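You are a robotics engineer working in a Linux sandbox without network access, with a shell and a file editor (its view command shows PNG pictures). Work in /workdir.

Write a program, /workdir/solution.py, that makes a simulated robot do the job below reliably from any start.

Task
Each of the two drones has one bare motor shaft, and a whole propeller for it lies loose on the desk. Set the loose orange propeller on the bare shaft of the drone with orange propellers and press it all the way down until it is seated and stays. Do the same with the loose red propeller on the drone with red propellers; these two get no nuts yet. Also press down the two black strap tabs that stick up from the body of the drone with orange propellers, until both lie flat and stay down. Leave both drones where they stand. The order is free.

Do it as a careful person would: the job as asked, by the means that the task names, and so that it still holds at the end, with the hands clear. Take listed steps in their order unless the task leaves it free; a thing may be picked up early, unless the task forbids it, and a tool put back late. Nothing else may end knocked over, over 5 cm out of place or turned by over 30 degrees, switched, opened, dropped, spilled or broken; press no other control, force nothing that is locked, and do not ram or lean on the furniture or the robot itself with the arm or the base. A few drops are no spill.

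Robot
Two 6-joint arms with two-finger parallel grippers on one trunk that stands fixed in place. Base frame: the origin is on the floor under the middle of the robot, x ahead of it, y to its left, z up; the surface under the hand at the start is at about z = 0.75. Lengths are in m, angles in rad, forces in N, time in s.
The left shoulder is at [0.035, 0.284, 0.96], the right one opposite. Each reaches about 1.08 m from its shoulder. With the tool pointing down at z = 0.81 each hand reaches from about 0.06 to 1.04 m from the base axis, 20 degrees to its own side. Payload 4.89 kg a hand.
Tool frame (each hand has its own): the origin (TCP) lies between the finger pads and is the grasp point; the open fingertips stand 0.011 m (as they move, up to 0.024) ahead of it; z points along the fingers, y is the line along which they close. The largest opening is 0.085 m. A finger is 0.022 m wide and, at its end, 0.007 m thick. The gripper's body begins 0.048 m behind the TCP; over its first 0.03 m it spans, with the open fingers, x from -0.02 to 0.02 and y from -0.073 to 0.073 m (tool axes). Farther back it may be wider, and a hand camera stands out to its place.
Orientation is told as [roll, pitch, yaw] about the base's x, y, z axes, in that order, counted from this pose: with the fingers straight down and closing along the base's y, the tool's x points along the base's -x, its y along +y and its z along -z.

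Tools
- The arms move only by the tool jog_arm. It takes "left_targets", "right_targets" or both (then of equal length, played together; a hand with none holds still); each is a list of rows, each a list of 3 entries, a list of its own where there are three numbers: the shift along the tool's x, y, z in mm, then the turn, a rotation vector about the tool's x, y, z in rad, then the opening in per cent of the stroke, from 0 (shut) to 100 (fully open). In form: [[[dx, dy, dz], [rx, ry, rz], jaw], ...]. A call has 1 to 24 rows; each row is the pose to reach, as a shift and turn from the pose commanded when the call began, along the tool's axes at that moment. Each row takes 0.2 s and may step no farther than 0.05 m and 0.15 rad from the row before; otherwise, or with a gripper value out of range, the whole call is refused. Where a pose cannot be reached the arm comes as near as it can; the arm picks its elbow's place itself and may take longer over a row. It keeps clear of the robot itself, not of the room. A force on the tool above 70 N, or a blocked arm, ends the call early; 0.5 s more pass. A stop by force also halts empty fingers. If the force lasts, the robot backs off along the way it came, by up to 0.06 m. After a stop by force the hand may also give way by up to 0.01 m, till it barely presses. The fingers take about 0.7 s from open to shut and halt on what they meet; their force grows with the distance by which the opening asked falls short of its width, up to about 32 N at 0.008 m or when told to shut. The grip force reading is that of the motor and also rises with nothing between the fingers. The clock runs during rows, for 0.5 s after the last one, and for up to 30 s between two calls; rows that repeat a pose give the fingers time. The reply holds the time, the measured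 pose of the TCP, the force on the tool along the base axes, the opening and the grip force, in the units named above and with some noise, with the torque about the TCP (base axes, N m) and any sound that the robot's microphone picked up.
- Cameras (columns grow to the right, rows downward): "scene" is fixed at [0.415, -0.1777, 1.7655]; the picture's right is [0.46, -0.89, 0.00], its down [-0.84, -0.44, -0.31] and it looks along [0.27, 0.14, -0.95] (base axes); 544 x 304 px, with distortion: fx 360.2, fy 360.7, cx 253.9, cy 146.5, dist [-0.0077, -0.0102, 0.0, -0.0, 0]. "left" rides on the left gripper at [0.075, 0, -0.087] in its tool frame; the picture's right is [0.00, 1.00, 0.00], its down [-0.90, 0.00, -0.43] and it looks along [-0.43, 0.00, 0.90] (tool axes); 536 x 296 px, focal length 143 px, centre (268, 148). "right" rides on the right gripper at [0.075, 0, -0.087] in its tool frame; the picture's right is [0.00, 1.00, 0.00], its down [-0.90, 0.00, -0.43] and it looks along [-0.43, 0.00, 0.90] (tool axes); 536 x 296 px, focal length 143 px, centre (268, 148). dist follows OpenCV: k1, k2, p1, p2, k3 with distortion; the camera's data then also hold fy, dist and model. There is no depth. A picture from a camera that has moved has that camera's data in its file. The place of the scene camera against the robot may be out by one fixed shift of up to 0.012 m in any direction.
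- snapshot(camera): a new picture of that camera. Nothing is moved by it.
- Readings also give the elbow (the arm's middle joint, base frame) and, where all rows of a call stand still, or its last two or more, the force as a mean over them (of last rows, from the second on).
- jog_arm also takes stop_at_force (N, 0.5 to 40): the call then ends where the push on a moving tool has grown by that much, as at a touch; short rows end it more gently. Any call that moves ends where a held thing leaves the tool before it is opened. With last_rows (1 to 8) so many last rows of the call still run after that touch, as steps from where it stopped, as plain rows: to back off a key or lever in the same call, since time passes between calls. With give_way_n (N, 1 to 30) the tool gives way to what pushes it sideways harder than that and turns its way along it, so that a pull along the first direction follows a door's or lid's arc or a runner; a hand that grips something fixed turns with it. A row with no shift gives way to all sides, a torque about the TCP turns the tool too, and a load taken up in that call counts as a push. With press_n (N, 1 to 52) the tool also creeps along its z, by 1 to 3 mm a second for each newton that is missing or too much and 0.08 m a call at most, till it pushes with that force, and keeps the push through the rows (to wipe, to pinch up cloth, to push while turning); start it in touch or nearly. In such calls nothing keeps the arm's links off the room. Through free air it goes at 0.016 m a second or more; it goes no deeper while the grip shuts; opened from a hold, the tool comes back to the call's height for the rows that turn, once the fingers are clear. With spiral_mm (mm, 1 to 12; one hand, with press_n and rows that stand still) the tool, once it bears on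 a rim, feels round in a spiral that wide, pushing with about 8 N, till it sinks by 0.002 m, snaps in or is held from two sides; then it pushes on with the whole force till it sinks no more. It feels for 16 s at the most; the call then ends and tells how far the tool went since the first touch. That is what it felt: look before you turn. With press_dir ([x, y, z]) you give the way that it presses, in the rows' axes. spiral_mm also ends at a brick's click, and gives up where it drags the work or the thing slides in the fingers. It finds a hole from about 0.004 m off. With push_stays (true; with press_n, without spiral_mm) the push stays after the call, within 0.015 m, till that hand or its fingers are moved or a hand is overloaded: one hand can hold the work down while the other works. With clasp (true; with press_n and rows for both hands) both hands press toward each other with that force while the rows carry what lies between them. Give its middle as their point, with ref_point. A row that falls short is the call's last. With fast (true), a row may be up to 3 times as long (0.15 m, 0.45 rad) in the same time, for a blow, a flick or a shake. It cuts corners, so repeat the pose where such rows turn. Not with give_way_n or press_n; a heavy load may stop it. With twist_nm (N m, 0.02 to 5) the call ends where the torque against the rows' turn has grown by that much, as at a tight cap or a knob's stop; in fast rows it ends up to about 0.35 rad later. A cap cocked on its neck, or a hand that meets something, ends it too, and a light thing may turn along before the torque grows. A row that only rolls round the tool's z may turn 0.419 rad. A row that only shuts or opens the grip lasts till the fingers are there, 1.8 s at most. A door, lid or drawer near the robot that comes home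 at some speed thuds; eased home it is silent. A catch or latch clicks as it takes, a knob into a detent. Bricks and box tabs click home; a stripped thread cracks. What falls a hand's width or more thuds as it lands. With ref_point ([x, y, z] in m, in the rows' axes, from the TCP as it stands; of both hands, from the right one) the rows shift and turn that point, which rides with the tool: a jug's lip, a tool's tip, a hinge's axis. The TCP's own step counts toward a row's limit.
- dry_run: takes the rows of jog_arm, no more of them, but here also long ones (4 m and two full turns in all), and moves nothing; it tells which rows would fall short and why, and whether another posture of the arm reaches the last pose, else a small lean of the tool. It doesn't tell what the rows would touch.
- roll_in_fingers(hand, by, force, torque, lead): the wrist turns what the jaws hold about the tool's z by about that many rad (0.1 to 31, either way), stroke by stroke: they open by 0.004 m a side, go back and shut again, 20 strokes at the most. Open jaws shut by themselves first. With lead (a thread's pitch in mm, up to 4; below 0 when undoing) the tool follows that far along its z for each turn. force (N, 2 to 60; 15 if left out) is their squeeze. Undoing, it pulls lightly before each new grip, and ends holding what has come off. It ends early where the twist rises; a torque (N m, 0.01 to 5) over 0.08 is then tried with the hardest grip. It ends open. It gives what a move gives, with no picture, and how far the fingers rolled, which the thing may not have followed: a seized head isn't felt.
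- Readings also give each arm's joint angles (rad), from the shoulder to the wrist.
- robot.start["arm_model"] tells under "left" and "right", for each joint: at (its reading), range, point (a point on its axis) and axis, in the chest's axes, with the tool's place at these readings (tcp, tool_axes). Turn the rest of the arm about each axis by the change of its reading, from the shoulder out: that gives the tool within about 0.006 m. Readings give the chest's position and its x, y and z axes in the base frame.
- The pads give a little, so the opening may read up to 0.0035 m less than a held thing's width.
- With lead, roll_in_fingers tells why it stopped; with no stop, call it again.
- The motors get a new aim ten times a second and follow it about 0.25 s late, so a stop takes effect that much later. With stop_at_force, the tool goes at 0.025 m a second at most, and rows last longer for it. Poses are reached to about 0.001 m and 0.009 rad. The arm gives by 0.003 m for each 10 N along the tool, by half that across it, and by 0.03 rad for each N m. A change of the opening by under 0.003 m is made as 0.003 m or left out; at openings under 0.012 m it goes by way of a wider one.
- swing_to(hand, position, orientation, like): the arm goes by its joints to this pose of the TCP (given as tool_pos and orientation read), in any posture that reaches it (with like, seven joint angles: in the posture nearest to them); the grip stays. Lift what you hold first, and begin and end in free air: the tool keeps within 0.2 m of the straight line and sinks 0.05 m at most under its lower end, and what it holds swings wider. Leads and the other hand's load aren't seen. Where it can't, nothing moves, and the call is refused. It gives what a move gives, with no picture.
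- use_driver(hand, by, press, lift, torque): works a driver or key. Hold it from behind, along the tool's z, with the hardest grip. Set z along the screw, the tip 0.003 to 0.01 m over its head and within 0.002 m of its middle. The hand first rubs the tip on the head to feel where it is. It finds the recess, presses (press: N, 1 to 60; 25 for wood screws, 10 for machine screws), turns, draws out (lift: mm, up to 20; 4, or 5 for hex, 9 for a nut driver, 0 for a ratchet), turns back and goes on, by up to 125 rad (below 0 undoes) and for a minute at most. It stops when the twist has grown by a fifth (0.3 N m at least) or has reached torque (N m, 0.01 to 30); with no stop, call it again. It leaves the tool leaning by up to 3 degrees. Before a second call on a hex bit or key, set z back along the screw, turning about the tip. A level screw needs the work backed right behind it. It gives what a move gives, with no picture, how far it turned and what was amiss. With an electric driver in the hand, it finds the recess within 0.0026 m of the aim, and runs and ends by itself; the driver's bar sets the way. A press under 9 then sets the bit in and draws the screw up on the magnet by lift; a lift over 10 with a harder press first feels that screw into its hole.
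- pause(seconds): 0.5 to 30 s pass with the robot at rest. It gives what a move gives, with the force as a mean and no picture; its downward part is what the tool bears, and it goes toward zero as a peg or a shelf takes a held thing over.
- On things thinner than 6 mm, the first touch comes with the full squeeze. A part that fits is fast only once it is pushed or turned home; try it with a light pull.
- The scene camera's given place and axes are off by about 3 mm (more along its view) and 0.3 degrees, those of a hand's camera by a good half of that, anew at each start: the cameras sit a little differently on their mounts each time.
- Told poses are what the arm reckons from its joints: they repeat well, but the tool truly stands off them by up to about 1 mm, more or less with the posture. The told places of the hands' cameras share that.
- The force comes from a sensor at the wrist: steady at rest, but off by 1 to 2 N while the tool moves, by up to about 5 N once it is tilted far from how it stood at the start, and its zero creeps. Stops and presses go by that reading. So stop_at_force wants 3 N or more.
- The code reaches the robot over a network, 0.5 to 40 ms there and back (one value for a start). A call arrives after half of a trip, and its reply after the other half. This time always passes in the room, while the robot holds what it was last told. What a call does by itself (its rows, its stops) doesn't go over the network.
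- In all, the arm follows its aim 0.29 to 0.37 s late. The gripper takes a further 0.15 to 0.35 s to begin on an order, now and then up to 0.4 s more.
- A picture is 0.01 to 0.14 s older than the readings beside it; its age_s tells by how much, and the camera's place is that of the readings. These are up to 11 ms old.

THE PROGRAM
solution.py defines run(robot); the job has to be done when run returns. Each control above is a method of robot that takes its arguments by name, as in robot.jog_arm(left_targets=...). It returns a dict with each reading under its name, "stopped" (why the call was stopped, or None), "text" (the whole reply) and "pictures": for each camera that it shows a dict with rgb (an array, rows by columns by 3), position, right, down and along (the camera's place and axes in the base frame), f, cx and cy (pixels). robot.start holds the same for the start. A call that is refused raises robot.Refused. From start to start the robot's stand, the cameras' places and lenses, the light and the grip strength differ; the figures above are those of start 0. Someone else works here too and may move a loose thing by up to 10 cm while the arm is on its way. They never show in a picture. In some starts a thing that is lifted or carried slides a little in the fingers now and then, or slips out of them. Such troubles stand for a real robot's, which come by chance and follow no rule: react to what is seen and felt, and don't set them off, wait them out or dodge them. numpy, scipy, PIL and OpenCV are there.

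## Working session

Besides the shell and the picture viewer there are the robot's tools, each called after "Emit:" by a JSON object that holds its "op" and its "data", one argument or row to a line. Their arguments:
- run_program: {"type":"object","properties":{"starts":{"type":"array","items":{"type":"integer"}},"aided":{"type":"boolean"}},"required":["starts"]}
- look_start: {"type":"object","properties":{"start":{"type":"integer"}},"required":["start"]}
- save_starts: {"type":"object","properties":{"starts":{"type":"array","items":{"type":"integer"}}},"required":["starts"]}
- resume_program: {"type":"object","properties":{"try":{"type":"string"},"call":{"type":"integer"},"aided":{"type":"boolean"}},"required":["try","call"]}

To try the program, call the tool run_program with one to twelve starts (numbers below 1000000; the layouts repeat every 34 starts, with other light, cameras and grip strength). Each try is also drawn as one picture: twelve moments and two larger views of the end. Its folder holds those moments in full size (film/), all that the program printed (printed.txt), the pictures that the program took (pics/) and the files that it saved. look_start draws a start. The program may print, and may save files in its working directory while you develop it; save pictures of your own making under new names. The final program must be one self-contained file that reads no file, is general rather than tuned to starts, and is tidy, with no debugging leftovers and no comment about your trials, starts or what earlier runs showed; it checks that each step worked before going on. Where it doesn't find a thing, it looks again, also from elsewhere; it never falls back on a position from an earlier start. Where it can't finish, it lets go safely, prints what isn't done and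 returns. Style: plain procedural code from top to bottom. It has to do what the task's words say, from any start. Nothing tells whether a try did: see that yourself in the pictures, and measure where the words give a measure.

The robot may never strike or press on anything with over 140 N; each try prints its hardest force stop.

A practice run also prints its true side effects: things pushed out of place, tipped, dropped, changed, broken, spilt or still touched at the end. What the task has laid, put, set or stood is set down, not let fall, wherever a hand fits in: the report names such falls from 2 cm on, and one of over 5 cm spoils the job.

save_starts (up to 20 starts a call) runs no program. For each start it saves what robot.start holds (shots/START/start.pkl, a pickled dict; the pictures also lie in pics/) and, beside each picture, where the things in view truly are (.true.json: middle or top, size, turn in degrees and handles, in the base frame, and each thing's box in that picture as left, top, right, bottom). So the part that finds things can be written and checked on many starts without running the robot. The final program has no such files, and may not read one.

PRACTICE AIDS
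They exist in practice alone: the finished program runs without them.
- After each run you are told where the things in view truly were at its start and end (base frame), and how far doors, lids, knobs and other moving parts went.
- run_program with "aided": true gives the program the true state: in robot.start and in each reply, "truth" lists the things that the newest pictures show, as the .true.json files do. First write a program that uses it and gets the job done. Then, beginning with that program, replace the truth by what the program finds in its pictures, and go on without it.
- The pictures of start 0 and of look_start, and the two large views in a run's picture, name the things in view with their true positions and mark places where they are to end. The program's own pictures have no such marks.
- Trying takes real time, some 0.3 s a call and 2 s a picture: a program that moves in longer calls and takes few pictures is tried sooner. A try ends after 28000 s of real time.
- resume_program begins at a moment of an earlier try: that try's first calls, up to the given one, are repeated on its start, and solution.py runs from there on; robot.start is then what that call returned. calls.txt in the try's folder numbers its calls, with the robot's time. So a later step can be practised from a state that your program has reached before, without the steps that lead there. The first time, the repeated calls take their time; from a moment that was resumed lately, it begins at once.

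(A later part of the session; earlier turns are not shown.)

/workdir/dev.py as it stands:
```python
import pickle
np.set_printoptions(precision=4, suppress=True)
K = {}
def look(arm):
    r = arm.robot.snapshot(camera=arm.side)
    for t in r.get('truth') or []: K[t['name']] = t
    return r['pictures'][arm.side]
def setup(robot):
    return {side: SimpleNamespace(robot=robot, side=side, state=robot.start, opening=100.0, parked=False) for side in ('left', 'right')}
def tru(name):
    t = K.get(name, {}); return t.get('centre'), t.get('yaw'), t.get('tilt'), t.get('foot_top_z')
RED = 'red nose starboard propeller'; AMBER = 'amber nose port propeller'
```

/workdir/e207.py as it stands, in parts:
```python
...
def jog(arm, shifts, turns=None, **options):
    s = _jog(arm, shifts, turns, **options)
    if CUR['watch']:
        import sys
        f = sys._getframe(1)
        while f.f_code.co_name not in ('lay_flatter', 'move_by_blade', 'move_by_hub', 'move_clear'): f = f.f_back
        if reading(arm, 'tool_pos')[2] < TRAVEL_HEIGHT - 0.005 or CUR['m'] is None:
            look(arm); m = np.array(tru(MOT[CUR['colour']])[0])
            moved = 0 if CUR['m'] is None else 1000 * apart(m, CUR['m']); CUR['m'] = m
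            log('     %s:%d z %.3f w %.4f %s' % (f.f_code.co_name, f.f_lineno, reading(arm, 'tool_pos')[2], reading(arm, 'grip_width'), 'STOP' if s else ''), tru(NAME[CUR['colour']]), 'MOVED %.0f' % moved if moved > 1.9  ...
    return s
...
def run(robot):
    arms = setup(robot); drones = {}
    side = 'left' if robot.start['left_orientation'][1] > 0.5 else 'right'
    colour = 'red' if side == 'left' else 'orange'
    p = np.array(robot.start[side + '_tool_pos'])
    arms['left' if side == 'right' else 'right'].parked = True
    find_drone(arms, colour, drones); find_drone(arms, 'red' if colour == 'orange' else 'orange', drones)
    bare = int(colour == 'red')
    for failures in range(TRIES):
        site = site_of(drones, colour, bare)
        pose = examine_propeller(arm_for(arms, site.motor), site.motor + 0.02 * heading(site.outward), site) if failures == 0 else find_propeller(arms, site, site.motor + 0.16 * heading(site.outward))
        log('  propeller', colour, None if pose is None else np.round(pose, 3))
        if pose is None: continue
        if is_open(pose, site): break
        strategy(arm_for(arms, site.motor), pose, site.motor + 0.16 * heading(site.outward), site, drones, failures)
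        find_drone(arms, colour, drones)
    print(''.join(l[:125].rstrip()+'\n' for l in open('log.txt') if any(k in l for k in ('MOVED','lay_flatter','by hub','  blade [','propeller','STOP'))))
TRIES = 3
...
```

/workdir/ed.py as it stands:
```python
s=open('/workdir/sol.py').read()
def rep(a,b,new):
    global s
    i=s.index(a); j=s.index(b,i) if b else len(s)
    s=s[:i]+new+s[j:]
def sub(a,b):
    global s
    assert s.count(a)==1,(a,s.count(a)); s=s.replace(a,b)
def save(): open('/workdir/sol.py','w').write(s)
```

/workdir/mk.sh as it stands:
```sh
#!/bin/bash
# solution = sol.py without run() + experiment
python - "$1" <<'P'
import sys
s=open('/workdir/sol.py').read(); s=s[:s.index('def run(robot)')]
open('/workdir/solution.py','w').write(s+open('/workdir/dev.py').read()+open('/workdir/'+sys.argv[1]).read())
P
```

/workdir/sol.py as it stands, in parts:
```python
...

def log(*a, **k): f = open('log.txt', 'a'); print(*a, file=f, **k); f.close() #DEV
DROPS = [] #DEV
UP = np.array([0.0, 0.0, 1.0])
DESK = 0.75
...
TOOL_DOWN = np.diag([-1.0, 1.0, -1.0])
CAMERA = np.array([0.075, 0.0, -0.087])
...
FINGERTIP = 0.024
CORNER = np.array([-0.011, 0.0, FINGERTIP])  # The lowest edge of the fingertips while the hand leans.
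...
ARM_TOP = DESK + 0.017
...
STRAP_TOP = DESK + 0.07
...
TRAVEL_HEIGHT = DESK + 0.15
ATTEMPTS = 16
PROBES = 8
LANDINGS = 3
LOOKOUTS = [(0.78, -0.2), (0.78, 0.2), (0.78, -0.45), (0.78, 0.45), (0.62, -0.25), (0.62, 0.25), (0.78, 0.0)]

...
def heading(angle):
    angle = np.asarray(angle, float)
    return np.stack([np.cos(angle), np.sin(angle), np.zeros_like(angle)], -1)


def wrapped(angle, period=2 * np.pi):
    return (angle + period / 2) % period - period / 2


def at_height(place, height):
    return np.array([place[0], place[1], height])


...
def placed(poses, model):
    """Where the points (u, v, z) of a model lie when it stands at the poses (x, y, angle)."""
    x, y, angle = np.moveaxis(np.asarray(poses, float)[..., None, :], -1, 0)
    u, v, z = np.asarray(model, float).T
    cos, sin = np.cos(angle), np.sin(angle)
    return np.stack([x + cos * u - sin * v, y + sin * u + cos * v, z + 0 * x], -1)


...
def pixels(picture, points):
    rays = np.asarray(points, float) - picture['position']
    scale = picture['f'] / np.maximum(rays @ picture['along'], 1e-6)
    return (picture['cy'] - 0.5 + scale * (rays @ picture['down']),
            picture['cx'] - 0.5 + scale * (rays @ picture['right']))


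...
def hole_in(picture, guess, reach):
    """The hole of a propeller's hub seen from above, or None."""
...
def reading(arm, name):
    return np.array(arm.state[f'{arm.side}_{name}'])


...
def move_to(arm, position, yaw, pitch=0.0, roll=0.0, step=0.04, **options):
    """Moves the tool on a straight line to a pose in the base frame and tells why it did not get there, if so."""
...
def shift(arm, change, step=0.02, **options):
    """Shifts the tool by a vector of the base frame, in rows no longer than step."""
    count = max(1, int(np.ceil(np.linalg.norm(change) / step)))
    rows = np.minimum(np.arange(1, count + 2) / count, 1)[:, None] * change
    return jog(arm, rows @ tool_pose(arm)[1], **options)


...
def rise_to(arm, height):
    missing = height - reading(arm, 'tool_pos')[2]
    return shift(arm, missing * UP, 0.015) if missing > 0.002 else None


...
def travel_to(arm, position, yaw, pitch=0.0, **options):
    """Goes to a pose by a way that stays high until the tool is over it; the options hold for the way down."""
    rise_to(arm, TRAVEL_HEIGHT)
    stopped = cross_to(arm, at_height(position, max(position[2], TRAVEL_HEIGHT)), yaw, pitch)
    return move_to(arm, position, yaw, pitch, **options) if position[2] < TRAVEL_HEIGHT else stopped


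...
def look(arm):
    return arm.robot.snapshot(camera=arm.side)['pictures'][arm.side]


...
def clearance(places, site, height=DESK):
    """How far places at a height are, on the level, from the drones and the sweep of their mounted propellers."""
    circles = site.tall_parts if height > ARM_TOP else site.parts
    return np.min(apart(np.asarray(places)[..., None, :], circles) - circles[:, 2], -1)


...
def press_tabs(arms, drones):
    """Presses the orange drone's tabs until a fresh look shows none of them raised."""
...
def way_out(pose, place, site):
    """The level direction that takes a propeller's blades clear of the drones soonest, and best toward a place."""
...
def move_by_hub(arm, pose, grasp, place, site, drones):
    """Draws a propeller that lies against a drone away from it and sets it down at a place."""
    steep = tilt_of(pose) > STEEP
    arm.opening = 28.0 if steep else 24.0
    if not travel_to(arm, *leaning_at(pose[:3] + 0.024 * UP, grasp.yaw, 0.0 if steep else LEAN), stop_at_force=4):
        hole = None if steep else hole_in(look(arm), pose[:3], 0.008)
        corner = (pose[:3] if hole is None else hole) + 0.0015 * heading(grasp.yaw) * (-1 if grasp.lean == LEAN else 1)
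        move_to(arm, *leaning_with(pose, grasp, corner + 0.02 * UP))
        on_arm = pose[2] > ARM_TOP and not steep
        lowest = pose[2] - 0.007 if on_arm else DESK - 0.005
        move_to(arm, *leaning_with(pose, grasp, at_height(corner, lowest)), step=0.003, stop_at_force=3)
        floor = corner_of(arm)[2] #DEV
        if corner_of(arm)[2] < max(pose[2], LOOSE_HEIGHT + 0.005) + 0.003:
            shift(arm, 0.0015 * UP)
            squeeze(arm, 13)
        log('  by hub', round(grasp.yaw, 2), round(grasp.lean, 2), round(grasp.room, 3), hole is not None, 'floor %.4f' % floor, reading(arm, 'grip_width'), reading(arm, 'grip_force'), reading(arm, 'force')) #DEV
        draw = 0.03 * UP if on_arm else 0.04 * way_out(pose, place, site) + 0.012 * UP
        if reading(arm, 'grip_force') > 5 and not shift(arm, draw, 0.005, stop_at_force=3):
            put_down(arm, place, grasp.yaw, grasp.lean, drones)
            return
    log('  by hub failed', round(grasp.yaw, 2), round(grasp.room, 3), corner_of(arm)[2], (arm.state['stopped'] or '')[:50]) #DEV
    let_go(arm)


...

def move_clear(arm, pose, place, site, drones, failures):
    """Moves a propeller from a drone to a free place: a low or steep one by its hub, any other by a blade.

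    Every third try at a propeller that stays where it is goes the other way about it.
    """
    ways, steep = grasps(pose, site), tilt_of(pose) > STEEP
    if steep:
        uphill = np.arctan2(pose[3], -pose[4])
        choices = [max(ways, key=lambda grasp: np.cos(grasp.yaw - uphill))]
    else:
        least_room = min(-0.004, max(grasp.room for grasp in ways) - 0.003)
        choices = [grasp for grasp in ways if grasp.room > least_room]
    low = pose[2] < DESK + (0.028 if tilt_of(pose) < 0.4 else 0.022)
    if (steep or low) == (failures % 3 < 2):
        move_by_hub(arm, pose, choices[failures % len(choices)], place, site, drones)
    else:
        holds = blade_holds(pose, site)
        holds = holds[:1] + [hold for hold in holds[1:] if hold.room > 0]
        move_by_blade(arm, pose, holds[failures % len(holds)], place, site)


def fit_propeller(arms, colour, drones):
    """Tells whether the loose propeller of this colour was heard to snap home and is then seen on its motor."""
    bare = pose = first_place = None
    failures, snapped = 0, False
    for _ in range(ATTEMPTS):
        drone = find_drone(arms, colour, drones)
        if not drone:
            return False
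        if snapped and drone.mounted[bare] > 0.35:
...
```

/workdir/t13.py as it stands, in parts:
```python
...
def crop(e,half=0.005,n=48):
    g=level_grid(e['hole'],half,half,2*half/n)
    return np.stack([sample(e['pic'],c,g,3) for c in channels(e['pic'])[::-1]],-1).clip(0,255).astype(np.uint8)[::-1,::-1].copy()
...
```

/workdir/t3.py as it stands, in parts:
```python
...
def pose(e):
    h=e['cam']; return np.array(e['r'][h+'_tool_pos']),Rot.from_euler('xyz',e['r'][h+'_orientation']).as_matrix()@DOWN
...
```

```bash
cd /workdir; python - <<'E'
s=open('e207.py').read()
s=s.replace("    bare = int(colour == 'red')\n","    if colour == 'orange': press_tabs(arms, drones)\n    bare = int(colour == 'red')\n")
open('e207.py','w').write(s)
E
./mk.sh e207.py; grep -n "press_tabs" e206.py e209.py
```

```text
(no output)
```

Emit:
{"op": "resume_program", "data": {
  "try": "092_start10",
  "call": 34,
  "aided": true
}}

```text
start 10: the program ran to its end; ended at 199 s after 99 calls; force stops 0; side effects: none; picture: runs/097_start10/film.png
truly, at the start (base frame, m): amber drone nose port motor middle [0.745, -0.205, 0.776], turned to -0.0 degrees (shut 0.0, open 360.0); red drone nose starboard motor middle [0.765, 0.209, 0.776], turned to 0.0 degrees (shut 0.0, open 360.0); amber drone nose strap tab middle [0.839, -0.075, 0.808], turned to 70.0 degrees (shut 0.0, open 70.0); amber drone tail strap tab middle [0.864, -0.201, 0.817], turned to 70.0 degrees (shut 0.0, open 70.0); amber nose port propeller middle [0.75, -0.396, 0.757], turned -90.0 degrees; drone video goggles middle [0.793, -0.592, 0.801], turned -20.0 degrees; amber tail port propeller middle [0.868, -0.221, 0.788], turned -90.0 degrees; padded pouch middle [0.92, -0.377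, 0.77]; amber drone tail port motor middle [0.877, -0.228, 0.776], turned to -0.0 degrees (shut 0.0, open 360.0); red nose port propeller middle [0.74, 0.019, 0.786], turned -89.0 degrees; red drone nose strap tab middle [0.827, 0.147, 0.796], turned to -0.0 degrees (shut 0.0, open 70.0); amber drone nose battery strap middle [0.831, -0.13, 0.797], slid to -0.0 (shut -0.003, open 0.003); red drone nose port motor middle [0.736, 0.031, 0.775], turned to 0.3 degrees (shut 0.0, open 360.0); red drone nose battery strap middle [0.822, 0.122, 0.79], slid to -0.0 (shut -0.003, open 0.003); amber drone tail battery strap middle [0.873, -0.146, 0.797], slid to -0.0 (shut -0.003, open 0.003); amber-propeller drone middle [0.825, -0.126, 0.777], turned -99.0 degrees
truly, at the end (base frame, m): amber drone nose port motor middle [0.748, -0.208, 0.776], turned to -0.0 degrees (shut 0.0, open 360.0); red drone nose starboard motor middle [0.766, 0.209, 0.776], turned to 0.0 degrees (shut 0.0, open 360.0); amber drone nose strap tab middle [0.833, -0.105, 0.81], turned to -0.0 degrees (shut 0.0, open 70.0); amber drone tail strap tab middle [0.871, -0.165, 0.81], turned to -0.0 degrees (shut 0.0, open 70.0); amber drone power socket middle [0.922, -0.144, 0.805], turned to 32.0 degrees (shut -15.0, open 45.0); amber drone tail battery strap middle [0.874, -0.143, 0.797], slid to 0.0003 (shut -0.003, open 0.003); amber drone nose battery strap middle [0.831, -0.128, 0.797], slid to 0.0001 (shut -0.003, open 0.003); amber drone power wires middle [0.91, -0.135, 0.787], turned to -0.0 degrees (shut -10.0, open 10.0); amber tail port propeller middle [0.872, -0.218, 0.788], turned -87.0 degrees; amber tail starboard propeller middle [0.902, -0.056, 0.788], turned -96.0 degrees; amber-propeller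 drone middle [0.825, -0.125, 0.777], turned -96.0 degrees; amber drone tail port motor middle [0.882, -0.224, 0.776], turned to -0.0 degrees (shut 0.0, open 360.0); amber drone tail starboard motor middle [0.902, -0.042, 0.776], turned to -8.4 degrees (shut 0.0, open 360.0); desk pad middle [0.825, -0.097, 0.751], turned -89.0 degrees; propeller nut middle [0.868, 0.009, 0.793], turned -90.0 degrees; amber nose port propeller middle [0.779, -0.21, 0.763], turned -98.0 degrees
truly, parts that move: amber drone nose port motor turns from 0 (shut) to 360 (open) degrees: -0 at the start, -0 to -0 on the way, -0 at the end; red drone nose starboard motor turns from 0 (shut) to 360 (open) degrees: 0 at the start, 0 to 0 on the way, 0 at the end; amber drone nose strap tab turns from 0 (shut) to 70 (open) degrees: 70 at the start, -0 to 70 on the way, -0 at the end; amber drone tail strap tab turns from 0 (shut) to 70 (open) degrees: 70 at the start, -0 to 70 on the way, -0 at the end; amber drone tail port motor turns from 0 (shut) to 360 (open) degrees: -0 at the start, -0 to -0 on the way, -0 at the end; red drone nose strap tab turns from 0 (shut) to 70 (open) degrees: -0 at the start, -0 to -0 on the way, -0 at the end; amber drone nose battery strap slides from -3 (shut) to 3 (open) mm: -0 at the start, -0 to 0.1 on the way, 0.1 at the end; red drone nose port motor turns from 0 (shut) to 360 (open) degrees: 0.3 at the start, 0.3 to 0.3 on the way, 0.3 at the end
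  propeller orange [ 0.777 -0.195  0.768  0.07   0.248  0.37 ]
     move_by_hub:771 z 0.790 w 0.0208 STOP ([0.775, -0.209, 0.763], -99.0, 15, [0.74, 0.786])
  by hub -0.94 0.68 -0.003 True floor 0.7669 0.0109 0.1 [ 2.   0.9 -3.4]
  by hub failed -0.94 -0.003 0.7681706680603186
  propeller orange [ 0.777 -0.195  0.769  0.137  0.218  0.38 ]
     move_by_hub:771 z 0.790 w 0.0200 STOP ([0.779, -0.21, 0.763], -97.0, 15, [0.74, 0.786]) MOVED 3
  by hub -0.93 0.68 -0.002 True floor 0.7667 0.0109 0.0 [ 2.   0.6 -3.9]
  by hub failed -0.93 -0.002 0.7691276817812833
  propeller orange [ 0.78  -0.196  0.769  0.177  0.227  0.4  ]
  blade [ [ 0.773 -0.243  0.762] 0.006
     move_by_blade:802 z 0.779 w 0.0276 STOP ([0.779, -0.21, 0.763], -97.0, 15, [0.74, 0.786])
  blade [ taken 0.7791 0.7798 0.0099 [-0.3  0.8  2.7] 0.9
```

```bash
cd /workdir; python - <<'E'
from PIL import Image
import glob
fs=sorted(glob.glob('runs/097_start10/pics/*_right.png'))
print([f.split('/')[-1][:3] for f in fs])
sh=Image.new('RGB',(1600,1200))
for i,f in enumerate(fs[5:17]):
    im=Image.open(f).convert('RGB').crop((268-62,85,268+63,210)).resize((400,400),Image.BICUBIC)
    sh.paste(im,((i%4)*400,(i//4)*400))
sh.save('v.png')
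E
```

```text
['045', '047', '050', '052', '060', '076', '079', '081', '083', '086', '088', '089', '092', '094', '096', '098', '101', '107', '109', '112', '114', '116', '119', '121', '122', '124', '127', '129', '131', '133', '139', '141', '144', '146', '148', '150', '153', '155', '157', '159', '163']
```

View /workdir/v.png

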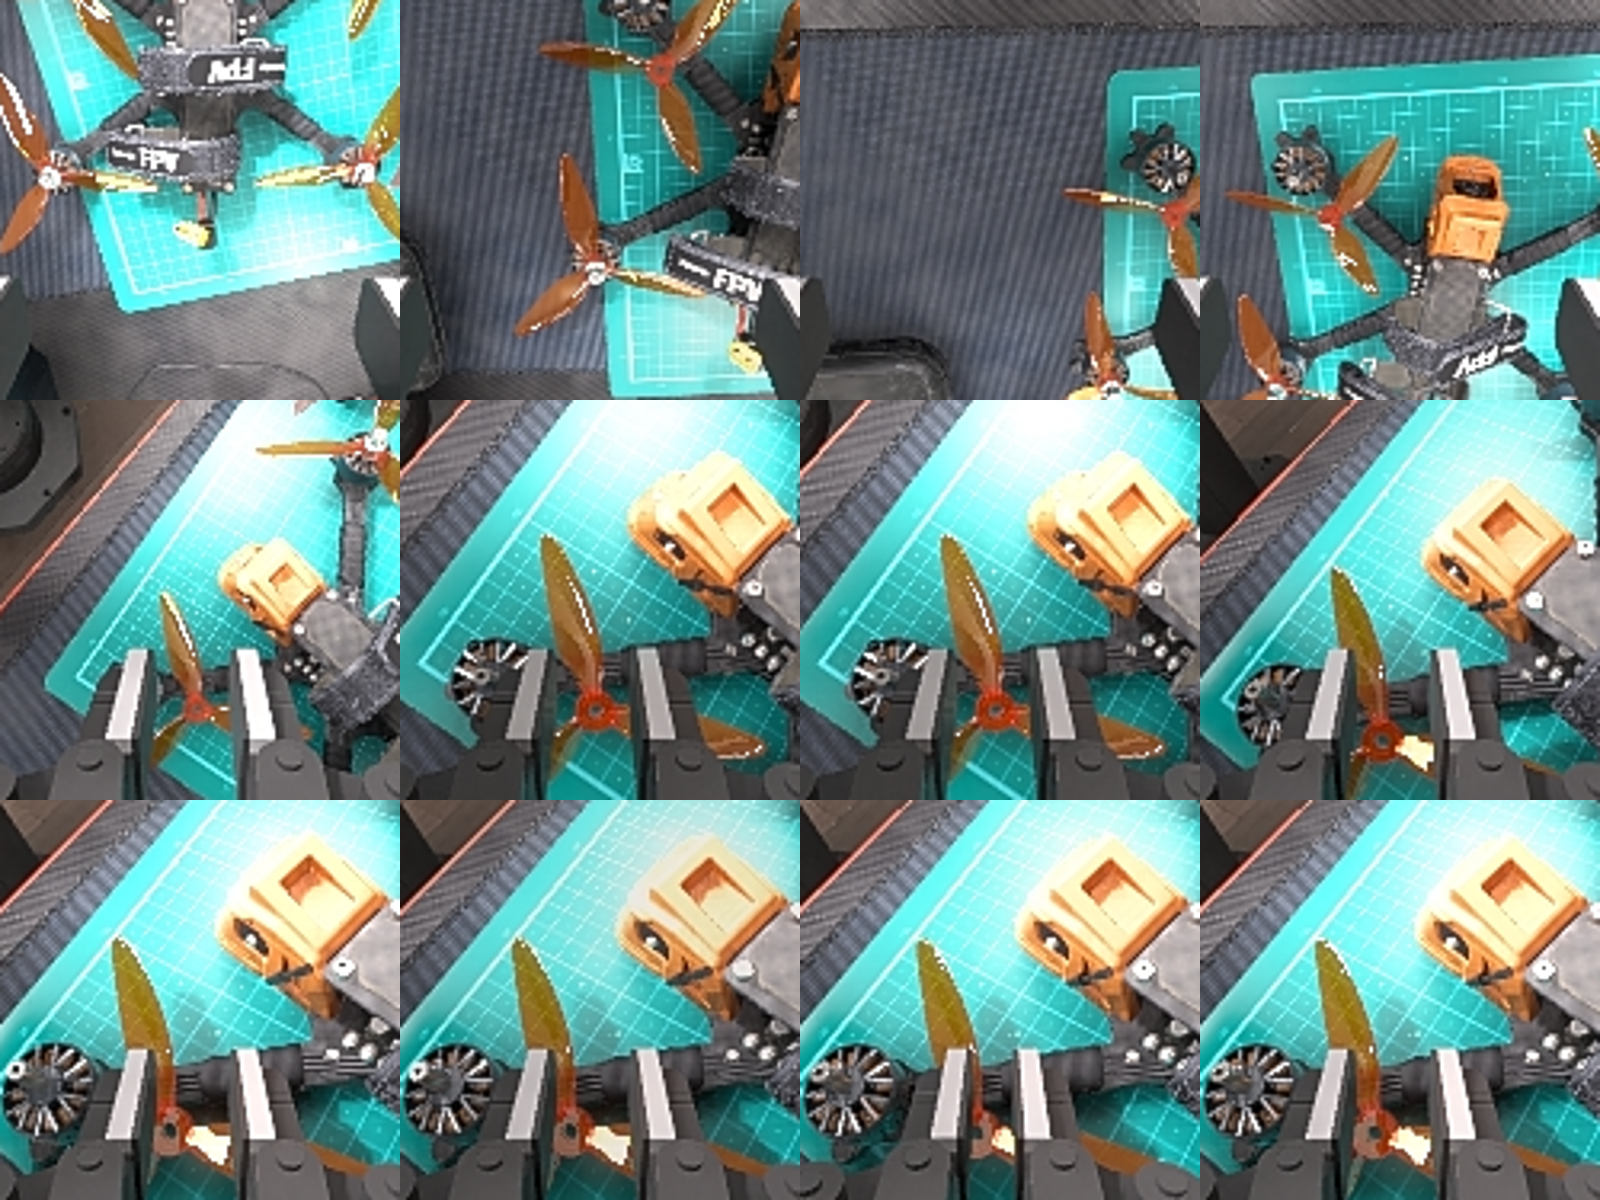

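```bash
cd /workdir; cat > t19.py <<'E'
import json,numpy as np,sys
from PIL import Image
sys.path.insert(0,'.')
src=open('sol.py').read().replace("def log(*a, **k): f = open('log.txt', 'a'); print(*a, file=f, **k); f.close()","def log(*a,**k): pass")
exec(src)
def load(run,n):
    d=json.load(open(f'runs/{run}/pics/{n}_right.json'))
    p={k:(np.array(v) if isinstance(v,list) else v) for k,v in d.items()}
    p['rgb']=np.array(Image.open(f'runs/{run}/pics/{n}_right.png').convert('RGB')); return p
for n in ['086','088','089','092','094','096','098']:
    p=load('097_start10',n)
    y=p['right']; z=0.9*p['along']-0.43*p['down']; x=np.cross(y,z); A=np.c_[x,y,z]
    tcp=p['position']-A@CAMERA
    print(n,'corner',np.round(tcp+A@CORNER,4),'rpy',np.round(Rotation.from_matrix(A@TOOL_DOWN).as_euler('xyz'),2),[None if (h:=hole_in(p,np.array([0.777,-0.195,zz]),0.008)) is None else np.round(h[:2],4) for zz in (0.76,0.768,0.776)])
E
python t19.py
```

```text
086 corner [ 0.7761 -0.1951  0.8756] rpy [ 0.    0.68 -0.94] [None, None, None]
088 corner [ 0.776  -0.1943  0.7939] rpy [ 0.    0.68 -0.94] [array([ 0.7768, -0.1973]), array([ 0.7807, -0.1863]), array([ 0.7805, -0.1867])]
089 corner [ 0.776  -0.1943  0.7939] rpy [ 0.    0.68 -0.94] [array([ 0.7768, -0.1973]), array([ 0.7807, -0.1863]), array([ 0.7806, -0.1867])]
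092 corner [ 0.779  -0.185   0.7904] rpy [-0.25  0.88 -1.11] [array([ 0.7747, -0.197 ]), array([ 0.7767, -0.197 ]), array([ 0.7787, -0.1971])]
094 corner [ 0.7792 -0.1854  0.7686] rpy [-0.25  0.88 -1.11] [array([ 0.7752, -0.1975]), array([ 0.7775, -0.1975]), None]
096 corner [ 0.779  -0.1854  0.7698] rpy [-0.25  0.88 -1.11] [array([ 0.7747, -0.1974]), array([ 0.777 , -0.1974]), None]
098 corner [ 0.7793 -0.1855  0.7697] rpy [-0.24  0.88 -1.1 ] [None, None, None]
```

```bash
cd /workdir; python - <<'E'
exec(open('ed.py').read())
sub("hole = None if steep else hole_in(look(arm), pose[:3], 0.008)","hole = None if steep else hole_in(look(arm), pose[:3], 0.004)\n        log('  hub seen', None if hole is None else np.round(1000 * (hole - pose[:3]), 1)) #DEV")
save()
s=open('e207.py').read()
s=s.replace("('MOVED',","('MOVED','hub seen',")
open('e207.py','w').write(s)
E
./mk.sh e207.py
```

```text
(no output)
```

Emit:
{"op": "resume_program", "data": {
  "try": "092_start10",
  "call": 34,
  "aided": true
}}

```text
start 10: the program ran to its end; ended at 192 s after 95 calls; force stops 0; side effects: none; picture: runs/098_start10/film.png
truly, at the start (base frame, m): amber drone nose port motor middle [0.745, -0.205, 0.776], turned to -0.0 degrees (shut 0.0, open 360.0); red drone nose starboard motor middle [0.765, 0.209, 0.776], turned to 0.0 degrees (shut 0.0, open 360.0); amber drone nose strap tab middle [0.839, -0.075, 0.808], turned to 70.0 degrees (shut 0.0, open 70.0); amber drone tail strap tab middle [0.864, -0.201, 0.817], turned to 70.0 degrees (shut 0.0, open 70.0); amber nose port propeller middle [0.75, -0.396, 0.757], turned -90.0 degrees; drone video goggles middle [0.793, -0.592, 0.801], turned -20.0 degrees; amber tail port propeller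 middle [0.868, -0.221, 0.788], turned -90.0 degrees; padded pouch middle [0.92, -0.377, 0.77]; amber drone tail port motor middle [0.877, -0.228, 0.776], turned to -0.0 degrees (shut 0.0, open 360.0); red nose port propeller middle [0.74, 0.019, 0.786], turned -89.0 degrees; red drone nose strap tab middle [0.827, 0.147, 0.796], turned to -0.0 degrees (shut 0.0, open 70.0); amber drone nose battery strap middle [0.831, -0.13, 0.797], slid to -0.0 (shut -0.003, open 0.003); red drone nose port motor middle [0.736, 0.031, 0.775], turned to 0.3 degrees (shut 0.0, open 360.0); red drone nose battery strap middle [0.822, 0.122, 0.79], slid to -0.0 (shut -0.003, open 0.003); amber drone tail battery strap middle [0.873, -0.146, 0.797], slid to -0.0 (shut -0.003, open 0.003); amber-propeller drone middle [0.825, -0.126, 0.777], turned -99.0 degrees
truly, at the end (base frame, m): amber drone nose port motor middle [0.742, -0.203, 0.776], turned to -1.5 degrees (shut 0.0, open 360.0); red drone nose starboard motor middle [0.765, 0.209, 0.776], turned to 0.0 degrees (shut 0.0, open 360.0); amber drone nose strap tab middle [0.836, -0.108, 0.81], turned to -0.0 degrees (shut 0.0, open 70.0); amber drone tail strap tab middle [0.868, -0.17, 0.81], turned to -0.0 degrees (shut 0.0, open 70.0); amber drone power socket middle [0.92, -0.153, 0.805], turned to 32.0 degrees (shut -15.0, open 45.0); amber drone tail battery strap middle [0.872, -0.148, 0.797], slid to -0.0002 (shut -0.003, open 0.003); amber drone nose battery strap middle [0.831, -0.131, 0.797], slid to 0.0007 (shut -0.003, open 0.003); amber drone power wires middle [0.909, -0.143, 0.787], turned to -0.0 degrees (shut -10.0, open 10.0); amber tail port propeller middle [0.865, -0.223, 0.788], turned -92.0 degrees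; amber tail starboard propeller middle [0.909, -0.064, 0.788], turned -92.0 degrees; amber drone tail port motor middle [0.874, -0.23, 0.776], turned to -0.0 degrees (shut 0.0, open 360.0); amber-propeller drone middle [0.825, -0.126, 0.777], turned -101.0 degrees; amber drone tail starboard motor middle [0.908, -0.049, 0.776], turned to -0.0 degrees (shut 0.0, open 360.0); desk pad middle [0.825, -0.097, 0.751], turned -89.0 degrees; propeller nut middle [0.868, 0.009, 0.793], turned -90.0 degrees; propeller nut middle [0.776, -0.023, 0.795], turned -95.0 degrees
truly, parts that move: amber drone nose port motor turns from 0 (shut) to 360 (open) degrees: -0 at the start, -1.5 to -0 on the way, -1.5 at the end; red drone nose starboard motor turns from 0 (shut) to 360 (open) degrees: 0 at the start, 0 to 0 on the way, 0 at the end; amber drone nose strap tab turns from 0 (shut) to 70 (open) degrees: 70 at the start, -0 to 70 on the way, -0 at the end; amber drone tail strap tab turns from 0 (shut) to 70 (open) degrees: 70 at the start, -0 to 70 on the way, -0 at the end; amber drone tail port motor turns from 0 (shut) to 360 (open) degrees: -0 at the start, -0 to -0 on the way, -0 at the end; red drone nose strap tab turns from 0 (shut) to 70 (open) degrees: -0 at the start, -0 to -0 on the way, -0 at the end; amber drone nose battery strap slides from -3 (shut) to 3 (open) mm: -0 at the start, -0 to 0.7 on the way, 0.7 at the end; red drone nose port motor turns from 0 (shut) to 360 (open) degrees: 0.3 at the start, 0.3 to 0.3 on the way, 0.3 at the end
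  propeller orange [ 0.776 -0.195  0.769  0.145  0.237  0.376]
  hub seen [ 0.3 -1.8  0. ]
     move_by_hub:772 z 0.788 w 0.0203 STOP ([0.774, -0.209, 0.763], -99.0, 15, [0.74, 0.786])
  STOP stopped in row 2 (right hand): the held thing left the tool; the commanded pose is now the measured one [ 0.7855 -0.20
     move_by_hub:776 z 0.790 w 0.0060 STOP ([0.767, -0.211, 0.763], -109.0, 15, [0.739, 0.786])
  by hub -0.93 0.68 -0.002 True floor 0.7653 0.006 0.0 [ 1.8  0.6 -1.5]
  by hub failed -0.93 -0.002 0.7672984744423637 stopped in row 2 (right hand): the held thing left
  DRONE MOVED [-0.    -0.001 -0.045]
  propeller orange [ 0.769 -0.199  0.768  0.228  0.172  0.199]
  hub seen [ 0.1 -1.3  0. ]
     move_by_hub:772 z 0.803 w 0.0200 STOP ([0.765, -0.212, 0.763], -109.0, 15, [0.74, 0.785])
  by hub -1.11 0.68 -0.001 True floor 0.7798 0.02 0.1 [ 3.7  1.9 -3.7]
  by hub failed -1.11 -0.001 0.779847591011057 stopped in row 6 (right hand): the force on the to
  propeller orange [ 0.768 -0.198  0.769  0.186  0.19   0.198]
  blade [ [ 0.752 -0.243  0.764] 0.006
     move_by_blade:803 z 0.779 w 0.0268 STOP ([0.765, -0.212, 0.763], -109.0, 15, [0.739, 0.786])
  blade [ taken 0.7791 0.7796 0.0099 [1.  0.4 2.1] 0.2
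```

Emit:
{"op": "resume_program", "data": {
  "try": "092_start12",
  "call": 94,
  "aided": true
}}

```text
start 12: the program ran to its end; ended at 265 s after 93 calls; force stops 0; side effects: none; picture: runs/099_start12/film.png
truly, at the start (base frame, m): amber drone nose port motor middle [0.745, -0.255, 0.776], turned to -0.0 degrees (shut 0.0, open 360.0); red drone nose starboard motor middle [0.765, 0.159, 0.776], turned to 0.0 degrees (shut 0.0, open 360.0); amber drone nose strap tab middle [0.839, -0.125, 0.808], turned to 70.0 degrees (shut 0.0, open 70.0); amber drone tail strap tab middle [0.864, -0.251, 0.817], turned to 70.0 degrees (shut 0.0, open 70.0); amber nose port propeller middle [0.75, -0.446, 0.757], turned -90.0 degrees; red nose port propeller middle [0.74, -0.031, 0.786], turned -89.0 degrees; red drone nose port motor middle [0.736, -0.019, 0.775], turned to 0.3 degrees (shut 0.0, open 360.0); red drone nose strap tab middle [0.827, 0.097, 0.796], turned to -0.0 degrees (shut 0.0, open 70.0); red drone nose battery strap middle [0.822, 0.072, 0.79], slid to -0.0 (shut -0.003, open 0.003); amber tail port propeller middle [0.868, -0.271, 0.788], turned -90.0 degrees; amber drone nose battery strap middle [0.831, -0.18, 0.797], slid to -0.0 (shut -0.003, open 0.003); red-propeller drone middle [0.817, 0.059, 0.777], turned -99.0 degrees; amber drone tail port motor middle [0.877, -0.278, 0.776], turned to -0.0 degrees (shut 0.0, open 360.0); drone video goggles middle [0.793, -0.642, 0.801], turned -20.0 degrees; amber-propeller drone middle [0.825, -0.176, 0.777], turned -99.0 degrees; amber nose starboard propeller middle [0.777, -0.062, 0.788], turned -90.0 degrees
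truly, at the end (base frame, m): amber drone nose port motor middle [0.743, -0.257, 0.776], turned to -0.9 degrees (shut 0.0, open 360.0); red drone nose starboard motor middle [0.766, 0.159, 0.776], turned to 0.0 degrees (shut 0.0, open 360.0); amber drone nose strap tab middle [0.833, -0.158, 0.81], turned to -0.0 degrees (shut 0.0, open 70.0); amber drone tail strap tab middle [0.868, -0.22, 0.81], turned to -0.0 degrees (shut 0.0, open 70.0); amber drone power socket middle [0.919, -0.201, 0.805], turned to 32.0 degrees (shut -15.0, open 45.0); amber drone tail battery strap middle [0.872, -0.198, 0.797], slid to 0.0003 (shut -0.003, open 0.003); amber drone nose battery strap middle [0.829, -0.181, 0.797], slid to 0.0003 (shut -0.003, open 0.003); amber drone power wires middle [0.908, -0.192, 0.787], turned to -0.0 degrees (shut -10.0, open 10.0); amber tail port propeller middle [0.866, -0.273, 0.788], turned -90.0 degrees; amber tail starboard propeller middle [0.905, -0.113, 0.788], turned -91.0 degrees; amber drone tail port motor middle [0.876, -0.279, 0.776], turned to -0.0 degrees (shut 0.0, open 360.0); amber-propeller drone middle [0.824, -0.177, 0.777], turned -99.0 degrees; amber drone tail starboard motor middle [0.904, -0.098, 0.776], turned to -1.7 degrees (shut 0.0, open 360.0); desk pad middle [0.825, -0.147, 0.751], turned -89.0 degrees; propeller nut middle [0.867, -0.041, 0.793], turned -95.0 degrees; red tail port propeller middle [0.864, -0.029, 0.786], turned -95.0 degrees
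truly, parts that move: amber drone nose port motor turns from 0 (shut) to 360 (open) degrees: -0 at the start, -0.9 to -0 on the way, -0.9 at the end; red drone nose starboard motor turns from 0 (shut) to 360 (open) degrees: 0 at the start, 0 to 0 on the way, 0 at the end; amber drone nose strap tab turns from 0 (shut) to 70 (open) degrees: 70 at the start, -0 to 70 on the way, -0 at the end; amber drone tail strap tab turns from 0 (shut) to 70 (open) degrees: 70 at the start, -0 to 70 on the way, -0 at the end; red drone nose port motor turns from 0 (shut) to 360 (open) degrees: 0.3 at the start, 0.3 to 0.3 on the way, 0.3 at the end; red drone nose strap tab turns from 0 (shut) to 70 (open) degrees: -0 at the start, -0 to -0 on the way, -0 at the end; red drone nose battery strap slides from -3 (shut) to 3 (open) mm: -0 at the start, -0 to -0 on the way, -0 at the end; amber drone nose battery strap slides from -3 (shut) to 3 (open) mm: -0 at the start, -0 to 0.3 on the way, 0.3 at the end
  propeller orange [ 0.77  -0.236  0.774 -0.079 -0.047  0.377]
  hub seen [ 2.8 -0.2  0. ]
     move_by_hub:772 z 0.797 w 0.0205 STOP ([0.773, -0.251, 0.766], -96.0, 15, [0.743, 0.788])
  by hub -0.93 0.68 -0.003 True floor 0.7714 0.0113 0.1 [-0.2 -0.7  0.3]
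  by hub failed -0.93 -0.003 0.7729310368998151
     move_by_hub:783 z 0.799 w 0.0205  ([0.769, -0.255, 0.768], -96.0, 7, [0.756, 0.781]) MOVED 2
  propeller orange [ 0.768 -0.239  0.774  0.071 -0.083  0.411]
  hub seen [ 0.8 -1.   0. ]
  by hub 0.15 0.89 -0.005 True floor 0.7909 0.0205 0.0 [ 0.2 -1.8  0. ]
  by hub failed 0.15 -0.005 0.7909448664369754
  propeller orange [ 0.768 -0.239  0.774  0.056 -0.123  0.411]
  blade [ [ 0.763 -0.287  0.771] 0.001
     move_by_blade:803 z 0.785 w 0.0271 STOP ([0.768, -0.255, 0.766], -95.0, 9, [0.751, 0.782])
     move_by_blade:807 z 0.785 w 0.0099  ([0.77, -0.256, 0.765], -97.0, 9, [0.75, 0.78]) MOVED 5
  blade [ taken 0.785 0.7852 0.0099 [-0.3 -0.3  2.4] 0.0
     move_by_blade:816 z 0.785 w 0.0271  ([0.765, -0.255, 0.765], -101.0, 8, [0.752, 0.779]) MOVED 5
```

```bash
cd /workdir; cp sol.py sol_v8e.py; python - <<'E'
exec(open('ed.py').read())
rep("def move_clear(","def fit_propeller(",'''def pushes(pose, site):
    """The ways to push a propeller with the shut fingertips between two blades, the one that frees it best first."""
    outline = [(u, v, 0.0) for u in (0.013, 0.024, 0.035) for v in (-0.011, 0.011)]
    steps = np.linspace(0, PUSH, 11)[:, None, None]
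    ways = []
    for gap in pose[5] + np.radians([60, 180, 300]):
        fingers = placed([pose[0], pose[1], gap], outline)
        height = DESK if clearance(fingers, site).min() > -0.005 else STRAP_TOP
        for way in -heading(gap + np.radians(np.arange(-45, 46, 15))):
            room = clearance(fingers + steps * way, site, height).min()
            merit = min(room, 0.003) + 0.2 * (clearance(pose[:3] + PUSH * way, site) - clearance(pose[:3], site))
            ways.append(SimpleNamespace(start=fingers.mean(0), yaw=wrapped(gap, np.pi), way=way, room=room, merit=merit))
    return sorted(ways, key=lambda push: -push.merit)


def push_clear(arm, pose, push):
    """Slides a propeller off a drone's arm."""
    arm.opening = 0.0
    log('  by hub push', np.round(push.start, 3), np.round(push.way, 2), round(push.room, 3), round(push.merit, 4)) #DEV
    if not travel_to(arm, at_height(push.start, pose[2] + 0.02 + FINGERTIP), push.yaw, stop_at_force=4):
        move_to(arm, at_height(push.start, DESK + FINGERTIP - 0.005), push.yaw, step=0.003, stop_at_force=3)
        log('  by hub push from', reading(arm, 'tool_pos')[2] - FINGERTIP) #DEV
        if reading(arm, 'tool_pos')[2] - FINGERTIP < pose[2] + 0.003:
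            shift(arm, 0.002 * UP)
            shift(arm, PUSH * push.way, 0.005, stop_at_force=3)
    rise_to(arm, TRAVEL_HEIGHT)


'''+s[s.index("def move_clear("):s.index("def fit_propeller(")].replace("    if (steep or low) ==","    push = pushes(pose, site)[0]\n    if low and not steep and pose[2] > ARM_TOP - 0.002 and push.merit > 0.002:\n        push_clear(arm, pose, push)\n    elif (steep or low) =="))
sub("PROBES = 8\n","PROBES = 8\nPUSH = 0.05\n")
save()
s=open('e207.py').read()
s=s.replace("('lay_flatter', 'move_by_blade'","('push_clear', 'move_by_blade'")
open('e207.py','w').write(s)
E
./mk.sh e207.py
```

```text
(no output)
```

Emit:
{"op": "resume_program", "data": {
  "try": "092_start10",
  "call": 34,
  "aided": true
}}

```text
start 10: the program ran to its end; ended at 188 s after 85 calls; force stops 0; side effects: none; picture: runs/100_start10/film.png
truly, at the start (base frame, m): amber drone nose port motor middle [0.745, -0.205, 0.776], turned to -0.0 degrees (shut 0.0, open 360.0); red drone nose starboard motor middle [0.765, 0.209, 0.776], turned to 0.0 degrees (shut 0.0, open 360.0); amber drone nose strap tab middle [0.839, -0.075, 0.808], turned to 70.0 degrees (shut 0.0, open 70.0); amber drone tail strap tab middle [0.864, -0.201, 0.817], turned to 70.0 degrees (shut 0.0, open 70.0); amber nose port propeller middle [0.75, -0.396, 0.757], turned -90.0 degrees; drone video goggles middle [0.793, -0.592, 0.801], turned -20.0 degrees; amber tail port propeller middle [0.868, -0.221, 0.788], turned -90.0 degrees; padded pouch middle [0.92, -0.377, 0.77]; amber drone tail port motor middle [0.877, -0.228, 0.776], turned to -0.0 degrees (shut 0.0, open 360.0); red nose port propeller middle [0.74, 0.019, 0.786], turned -89.0 degrees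; red drone nose strap tab middle [0.827, 0.147, 0.796], turned to -0.0 degrees (shut 0.0, open 70.0); amber drone nose battery strap middle [0.831, -0.13, 0.797], slid to -0.0 (shut -0.003, open 0.003); red drone nose port motor middle [0.736, 0.031, 0.775], turned to 0.3 degrees (shut 0.0, open 360.0); red drone nose battery strap middle [0.822, 0.122, 0.79], slid to -0.0 (shut -0.003, open 0.003); amber drone tail battery strap middle [0.873, -0.146, 0.797], slid to -0.0 (shut -0.003, open 0.003); amber-propeller drone middle [0.825, -0.126, 0.777], turned -99.0 degrees
truly, at the end (base frame, m): amber drone nose port motor middle [0.745, -0.206, 0.776], turned to -1.1 degrees (shut 0.0, open 360.0); red drone nose starboard motor middle [0.765, 0.209, 0.776], turned to 0.0 degrees (shut 0.0, open 360.0); amber drone nose strap tab middle [0.835, -0.107, 0.81], turned to -0.0 degrees (shut 0.0, open 70.0); amber drone tail strap tab middle [0.87, -0.168, 0.81], turned to -0.0 degrees (shut 0.0, open 70.0); amber drone power socket middle [0.921, -0.149, 0.805], turned to 32.0 degrees (shut -15.0, open 45.0); amber drone tail battery strap middle [0.874, -0.146, 0.797], slid to 0.0004 (shut -0.003, open 0.003); amber drone nose battery strap middle [0.831, -0.13, 0.797], slid to 0.0001 (shut -0.003, open 0.003); amber drone power wires middle [0.91, -0.14, 0.787], turned to -0.0 degrees (shut -10.0, open 10.0); amber tail port propeller middle [0.869, -0.221, 0.788], turned -90.0 degrees; amber tail starboard propeller middle [0.907, -0.06, 0.788], turned -90.0 degrees; amber-propeller drone middle [0.826, -0.126, 0.777], turned -99.0 degrees; amber drone tail port motor middle [0.878, -0.228, 0.776], turned to 0.0 degrees (shut 0.0, open 360.0); amber drone tail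 starboard motor middle [0.906, -0.046, 0.776], turned to 0.0 degrees (shut 0.0, open 360.0); desk pad middle [0.825, -0.097, 0.751], turned -89.0 degrees; propeller nut middle [0.868, 0.009, 0.793], turned -90.0 degrees; propeller nut middle [0.773, -0.024, 0.795], turned -91.0 degrees
truly, parts that move: amber drone nose port motor turns from 0 (shut) to 360 (open) degrees: -0 at the start, -1.1 to -0 on the way, -1.1 at the end; red drone nose starboard motor turns from 0 (shut) to 360 (open) degrees: 0 at the start, 0 to 0 on the way, 0 at the end; amber drone nose strap tab turns from 0 (shut) to 70 (open) degrees: 70 at the start, -0 to 70 on the way, -0 at the end; amber drone tail strap tab turns from 0 (shut) to 70 (open) degrees: 70 at the start, -0 to 70 on the way, -0 at the end; amber drone tail port motor turns from 0 (shut) to 360 (open) degrees: -0 at the start, -0 to -0 on the way, 0 at the end; red drone nose strap tab turns from 0 (shut) to 70 (open) degrees: -0 at the start, -0 to -0 on the way, -0 at the end; amber drone nose battery strap slides from -3 (shut) to 3 (open) mm: -0 at the start, -0 to 0.1 on the way, 0.1 at the end; red drone nose port motor turns from 0 (shut) to 360 (open) degrees: 0.3 at the start, 0.3 to 0.3 on the way, 0.3 at the end
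  propeller orange [ 0.775 -0.195  0.77   0.016  0.214  0.347]
  by hub push [ 0.78  -0.171  0.   ] [-0.18 -0.98 -0.  ] -0.001 0.0048
     push_clear:841 z 0.792 w 0.0000 STOP ([0.774, -0.209, 0.763], -99.0, 15, [0.74, 0.785])
  by hub push from 0.7677999999999999
  propeller orange [ 0.774 -0.201  0.77   0.168  0.293  0.444]
  by hub push [ 0.776 -0.177  0.   ] [-0.08 -1.   -0.  ] 0.005 0.0097
     push_clear:841 z 0.791 w 0.0000 STOP ([0.774, -0.215, 0.762], -93.0, 14, [0.74, 0.785])
  by hub push from 0.7675
  propeller orange [ 0.773 -0.205  0.769  0.201  0.353  0.398]
  by hub push [ 0.776 -0.181  0.   ] [-0.13 -0.99 -0.  ] 0.005 0.0097
     push_clear:841 z 0.792 w 0.0000 STOP ([0.772, -0.219, 0.762], -96.0, 14, [0.74, 0.784])
  by hub push from 0.7676999999999999
```

Emit:
{"op": "resume_program", "data": {
  "try": "092_start12",
  "call": 94,
  "aided": true
}}

```text
start 12: the program ran to its end; ended at 265 s after 91 calls; force stops 0; side effects: none; picture: runs/101_start12/film.png
truly, at the start (base frame, m): amber drone nose port motor middle [0.745, -0.255, 0.776], turned to -0.0 degrees (shut 0.0, open 360.0); red drone nose starboard motor middle [0.765, 0.159, 0.776], turned to 0.0 degrees (shut 0.0, open 360.0); amber drone nose strap tab middle [0.839, -0.125, 0.808], turned to 70.0 degrees (shut 0.0, open 70.0); amber drone tail strap tab middle [0.864, -0.251, 0.817], turned to 70.0 degrees (shut 0.0, open 70.0); amber nose port propeller middle [0.75, -0.446, 0.757], turned -90.0 degrees; red nose port propeller middle [0.74, -0.031, 0.786], turned -89.0 degrees; red drone nose port motor middle [0.736, -0.019, 0.775], turned to 0.3 degrees (shut 0.0, open 360.0); red drone nose strap tab middle [0.827, 0.097, 0.796],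 turned to -0.0 degrees (shut 0.0, open 70.0); red drone nose battery strap middle [0.822, 0.072, 0.79], slid to -0.0 (shut -0.003, open 0.003); amber tail port propeller middle [0.868, -0.271, 0.788], turned -90.0 degrees; amber drone nose battery strap middle [0.831, -0.18, 0.797], slid to -0.0 (shut -0.003, open 0.003); red-propeller drone middle [0.817, 0.059, 0.777], turned -99.0 degrees; amber drone tail port motor middle [0.877, -0.278, 0.776], turned to -0.0 degrees (shut 0.0, open 360.0); drone video goggles middle [0.793, -0.642, 0.801], turned -20.0 degrees; amber-propeller drone middle [0.825, -0.176, 0.777], turned -99.0 degrees; amber nose starboard propeller middle [0.777, -0.062, 0.788], turned -90.0 degrees
truly, at the end (base frame, m): amber drone nose port motor middle [0.744, -0.256, 0.776], turned to -1.6 degrees (shut 0.0, open 360.0); red drone nose starboard motor middle [0.765, 0.159, 0.776], turned to 0.0 degrees (shut 0.0, open 360.0); amber drone nose strap tab middle [0.834, -0.157, 0.81], turned to -0.0 degrees (shut 0.0, open 70.0); amber drone tail strap tab middle [0.869, -0.219, 0.81], turned to -0.0 degrees (shut 0.0, open 70.0); amber drone power socket middle [0.921, -0.2, 0.805], turned to 32.0 degrees (shut -15.0, open 45.0); amber drone tail battery strap middle [0.873, -0.197, 0.797], slid to 0.0001 (shut -0.003, open 0.003); amber drone nose battery strap middle [0.831, -0.18, 0.797], slid to 0.0004 (shut -0.003, open 0.003); amber drone power wires middle [0.91, -0.191, 0.787], turned to -0.1 degrees (shut -10.0, open 10.0); amber tail port propeller middle [0.868, -0.271, 0.788], turned -90.0 degrees; amber tail starboard propeller middle [0.907, -0.112, 0.788], turned -91.0 degrees; amber drone tail port motor middle [0.877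, -0.278, 0.776], turned to -0.0 degrees (shut 0.0, open 360.0); amber-propeller drone middle [0.825, -0.176, 0.777], turned -99.0 degrees; amber drone tail starboard motor middle [0.906, -0.097, 0.776], turned to -0.6 degrees (shut 0.0, open 360.0); desk pad middle [0.825, -0.147, 0.751], turned -89.0 degrees; propeller nut middle [0.867, -0.041, 0.793], turned -90.0 degrees; amber nose port propeller middle [0.772, -0.253, 0.766], turned -94.0 degrees
truly, parts that move: amber drone nose port motor turns from 0 (shut) to 360 (open) degrees: -0 at the start, -1.6 to -0 on the way, -1.6 at the end; red drone nose starboard motor turns from 0 (shut) to 360 (open) degrees: 0 at the start, 0 to 0 on the way, 0 at the end; amber drone nose strap tab turns from 0 (shut) to 70 (open) degrees: 70 at the start, -0 to 70 on the way, -0 at the end; amber drone tail strap tab turns from 0 (shut) to 70 (open) degrees: 70 at the start, -0 to 70 on the way, -0 at the end; red drone nose port motor turns from 0 (shut) to 360 (open) degrees: 0.3 at the start, -0.6 to 0.3 on the way, -0.6 at the end; red drone nose strap tab turns from 0 (shut) to 70 (open) degrees: -0 at the start, -0 to -0 on the way, -0 at the end; red drone nose battery strap slides from -3 (shut) to 3 (open) mm: -0 at the start, -0 to -0 on the way, -0 at the end; amber drone nose battery strap slides from -3 (shut) to 3 (open) mm: -0 at the start, -0 to 0.4 on the way, 0.4 at the end
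  propeller orange [ 0.77  -0.236  0.774 -0.055 -0.009  0.38 ]
  hub seen [ 2.5 -0.1  0. ]
     move_by_hub:773 z 0.797 w 0.0200 STOP ([0.773, -0.251, 0.766], -96.0, 15, [0.743, 0.788])
  by hub -0.93 0.68 -0.003 True floor 0.7710 0.0108 0.0 [-0.1 -0.5  0.8]
  by hub failed -0.93 -0.003 0.7720281909606326
  propeller orange [ 0.769 -0.236  0.765  0.231 -0.312  0.444]
  hub seen [ 2.  -1.2  0. ]
     move_by_hub:773 z 0.802 w 0.0207 STOP ([0.771, -0.252, 0.767], -96.0, 9, [0.752, 0.782])
  by hub -0.86 0.68 -0.008 True floor 0.7779 0.0207 0.3 [-0.2  0.6  1.9]
  by hub failed -0.86 -0.008 0.7779320483834034 stopped in row 5 (right hand): the force on the to
  propeller orange [ 0.768 -0.237  0.774 -0.089 -0.07   0.408]
  blade [ [ 0.73  -0.208  0.769] 0.002
     move_by_blade:804 z 0.779 w 0.0276 STOP ([0.77, -0.252, 0.768], -96.0, 6, [0.756, 0.78])
  blade [ taken 0.7787 0.7792 0.0108 [-0.2 -0.1  1.7] 0.7
```

```bash
cd /workdir; cp sol_v8e.py sol.py; python - <<'E'
exec(open('ed.py').read())
rep("def move_clear(","def fit_propeller(",'''def slide_clear(arm, pose, place, site):
    """Presses the shut fingertips lightly on the hub of a low propeller and slides it away from the drone."""
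    yaw = wrapped(np.arctan2(*(pose[:3] - site.motor)[1::-1]) + np.pi / 2, np.pi)
    arm.opening = 0.0
    if not travel_to(arm, pose[:3] + (0.02 + FINGERTIP) * UP, yaw, stop_at_force=4):
        move_to(arm, at_height(pose, DESK + FINGERTIP), yaw, step=0.003, stop_at_force=3)
        way = way_out(pose, place, site)
        log('  by hub slide from', reading(arm, 'tool_pos')[2] - FINGERTIP, np.round(way, 2)) #DEV
        if reading(arm, 'tool_pos')[2] - FINGERTIP < pose[2] + 0.009:
            shift(arm, 0.045 * way, 0.002, press_n=3)
            log('  by hub slid', np.round(reading(arm, 'tool_pos') - FINGERTIP * UP, 4), reading(arm, 'force')) #DEV
    rise_to(arm, TRAVEL_HEIGHT)


'''+s[s.index("def move_clear("):s.index("def fit_propeller(")].replace("    if (steep or low) ==","    if low and not steep:\n        slide_clear(arm, pose, place, site)\n    elif (steep or low) =="))
save()
s=open('e207.py').read()
s=s.replace("('push_clear', 'move_by_blade'","('slide_clear', 'move_by_blade'")
open('e207.py','w').write(s)
E
./mk.sh e207.py
```

```text
(no output)
```

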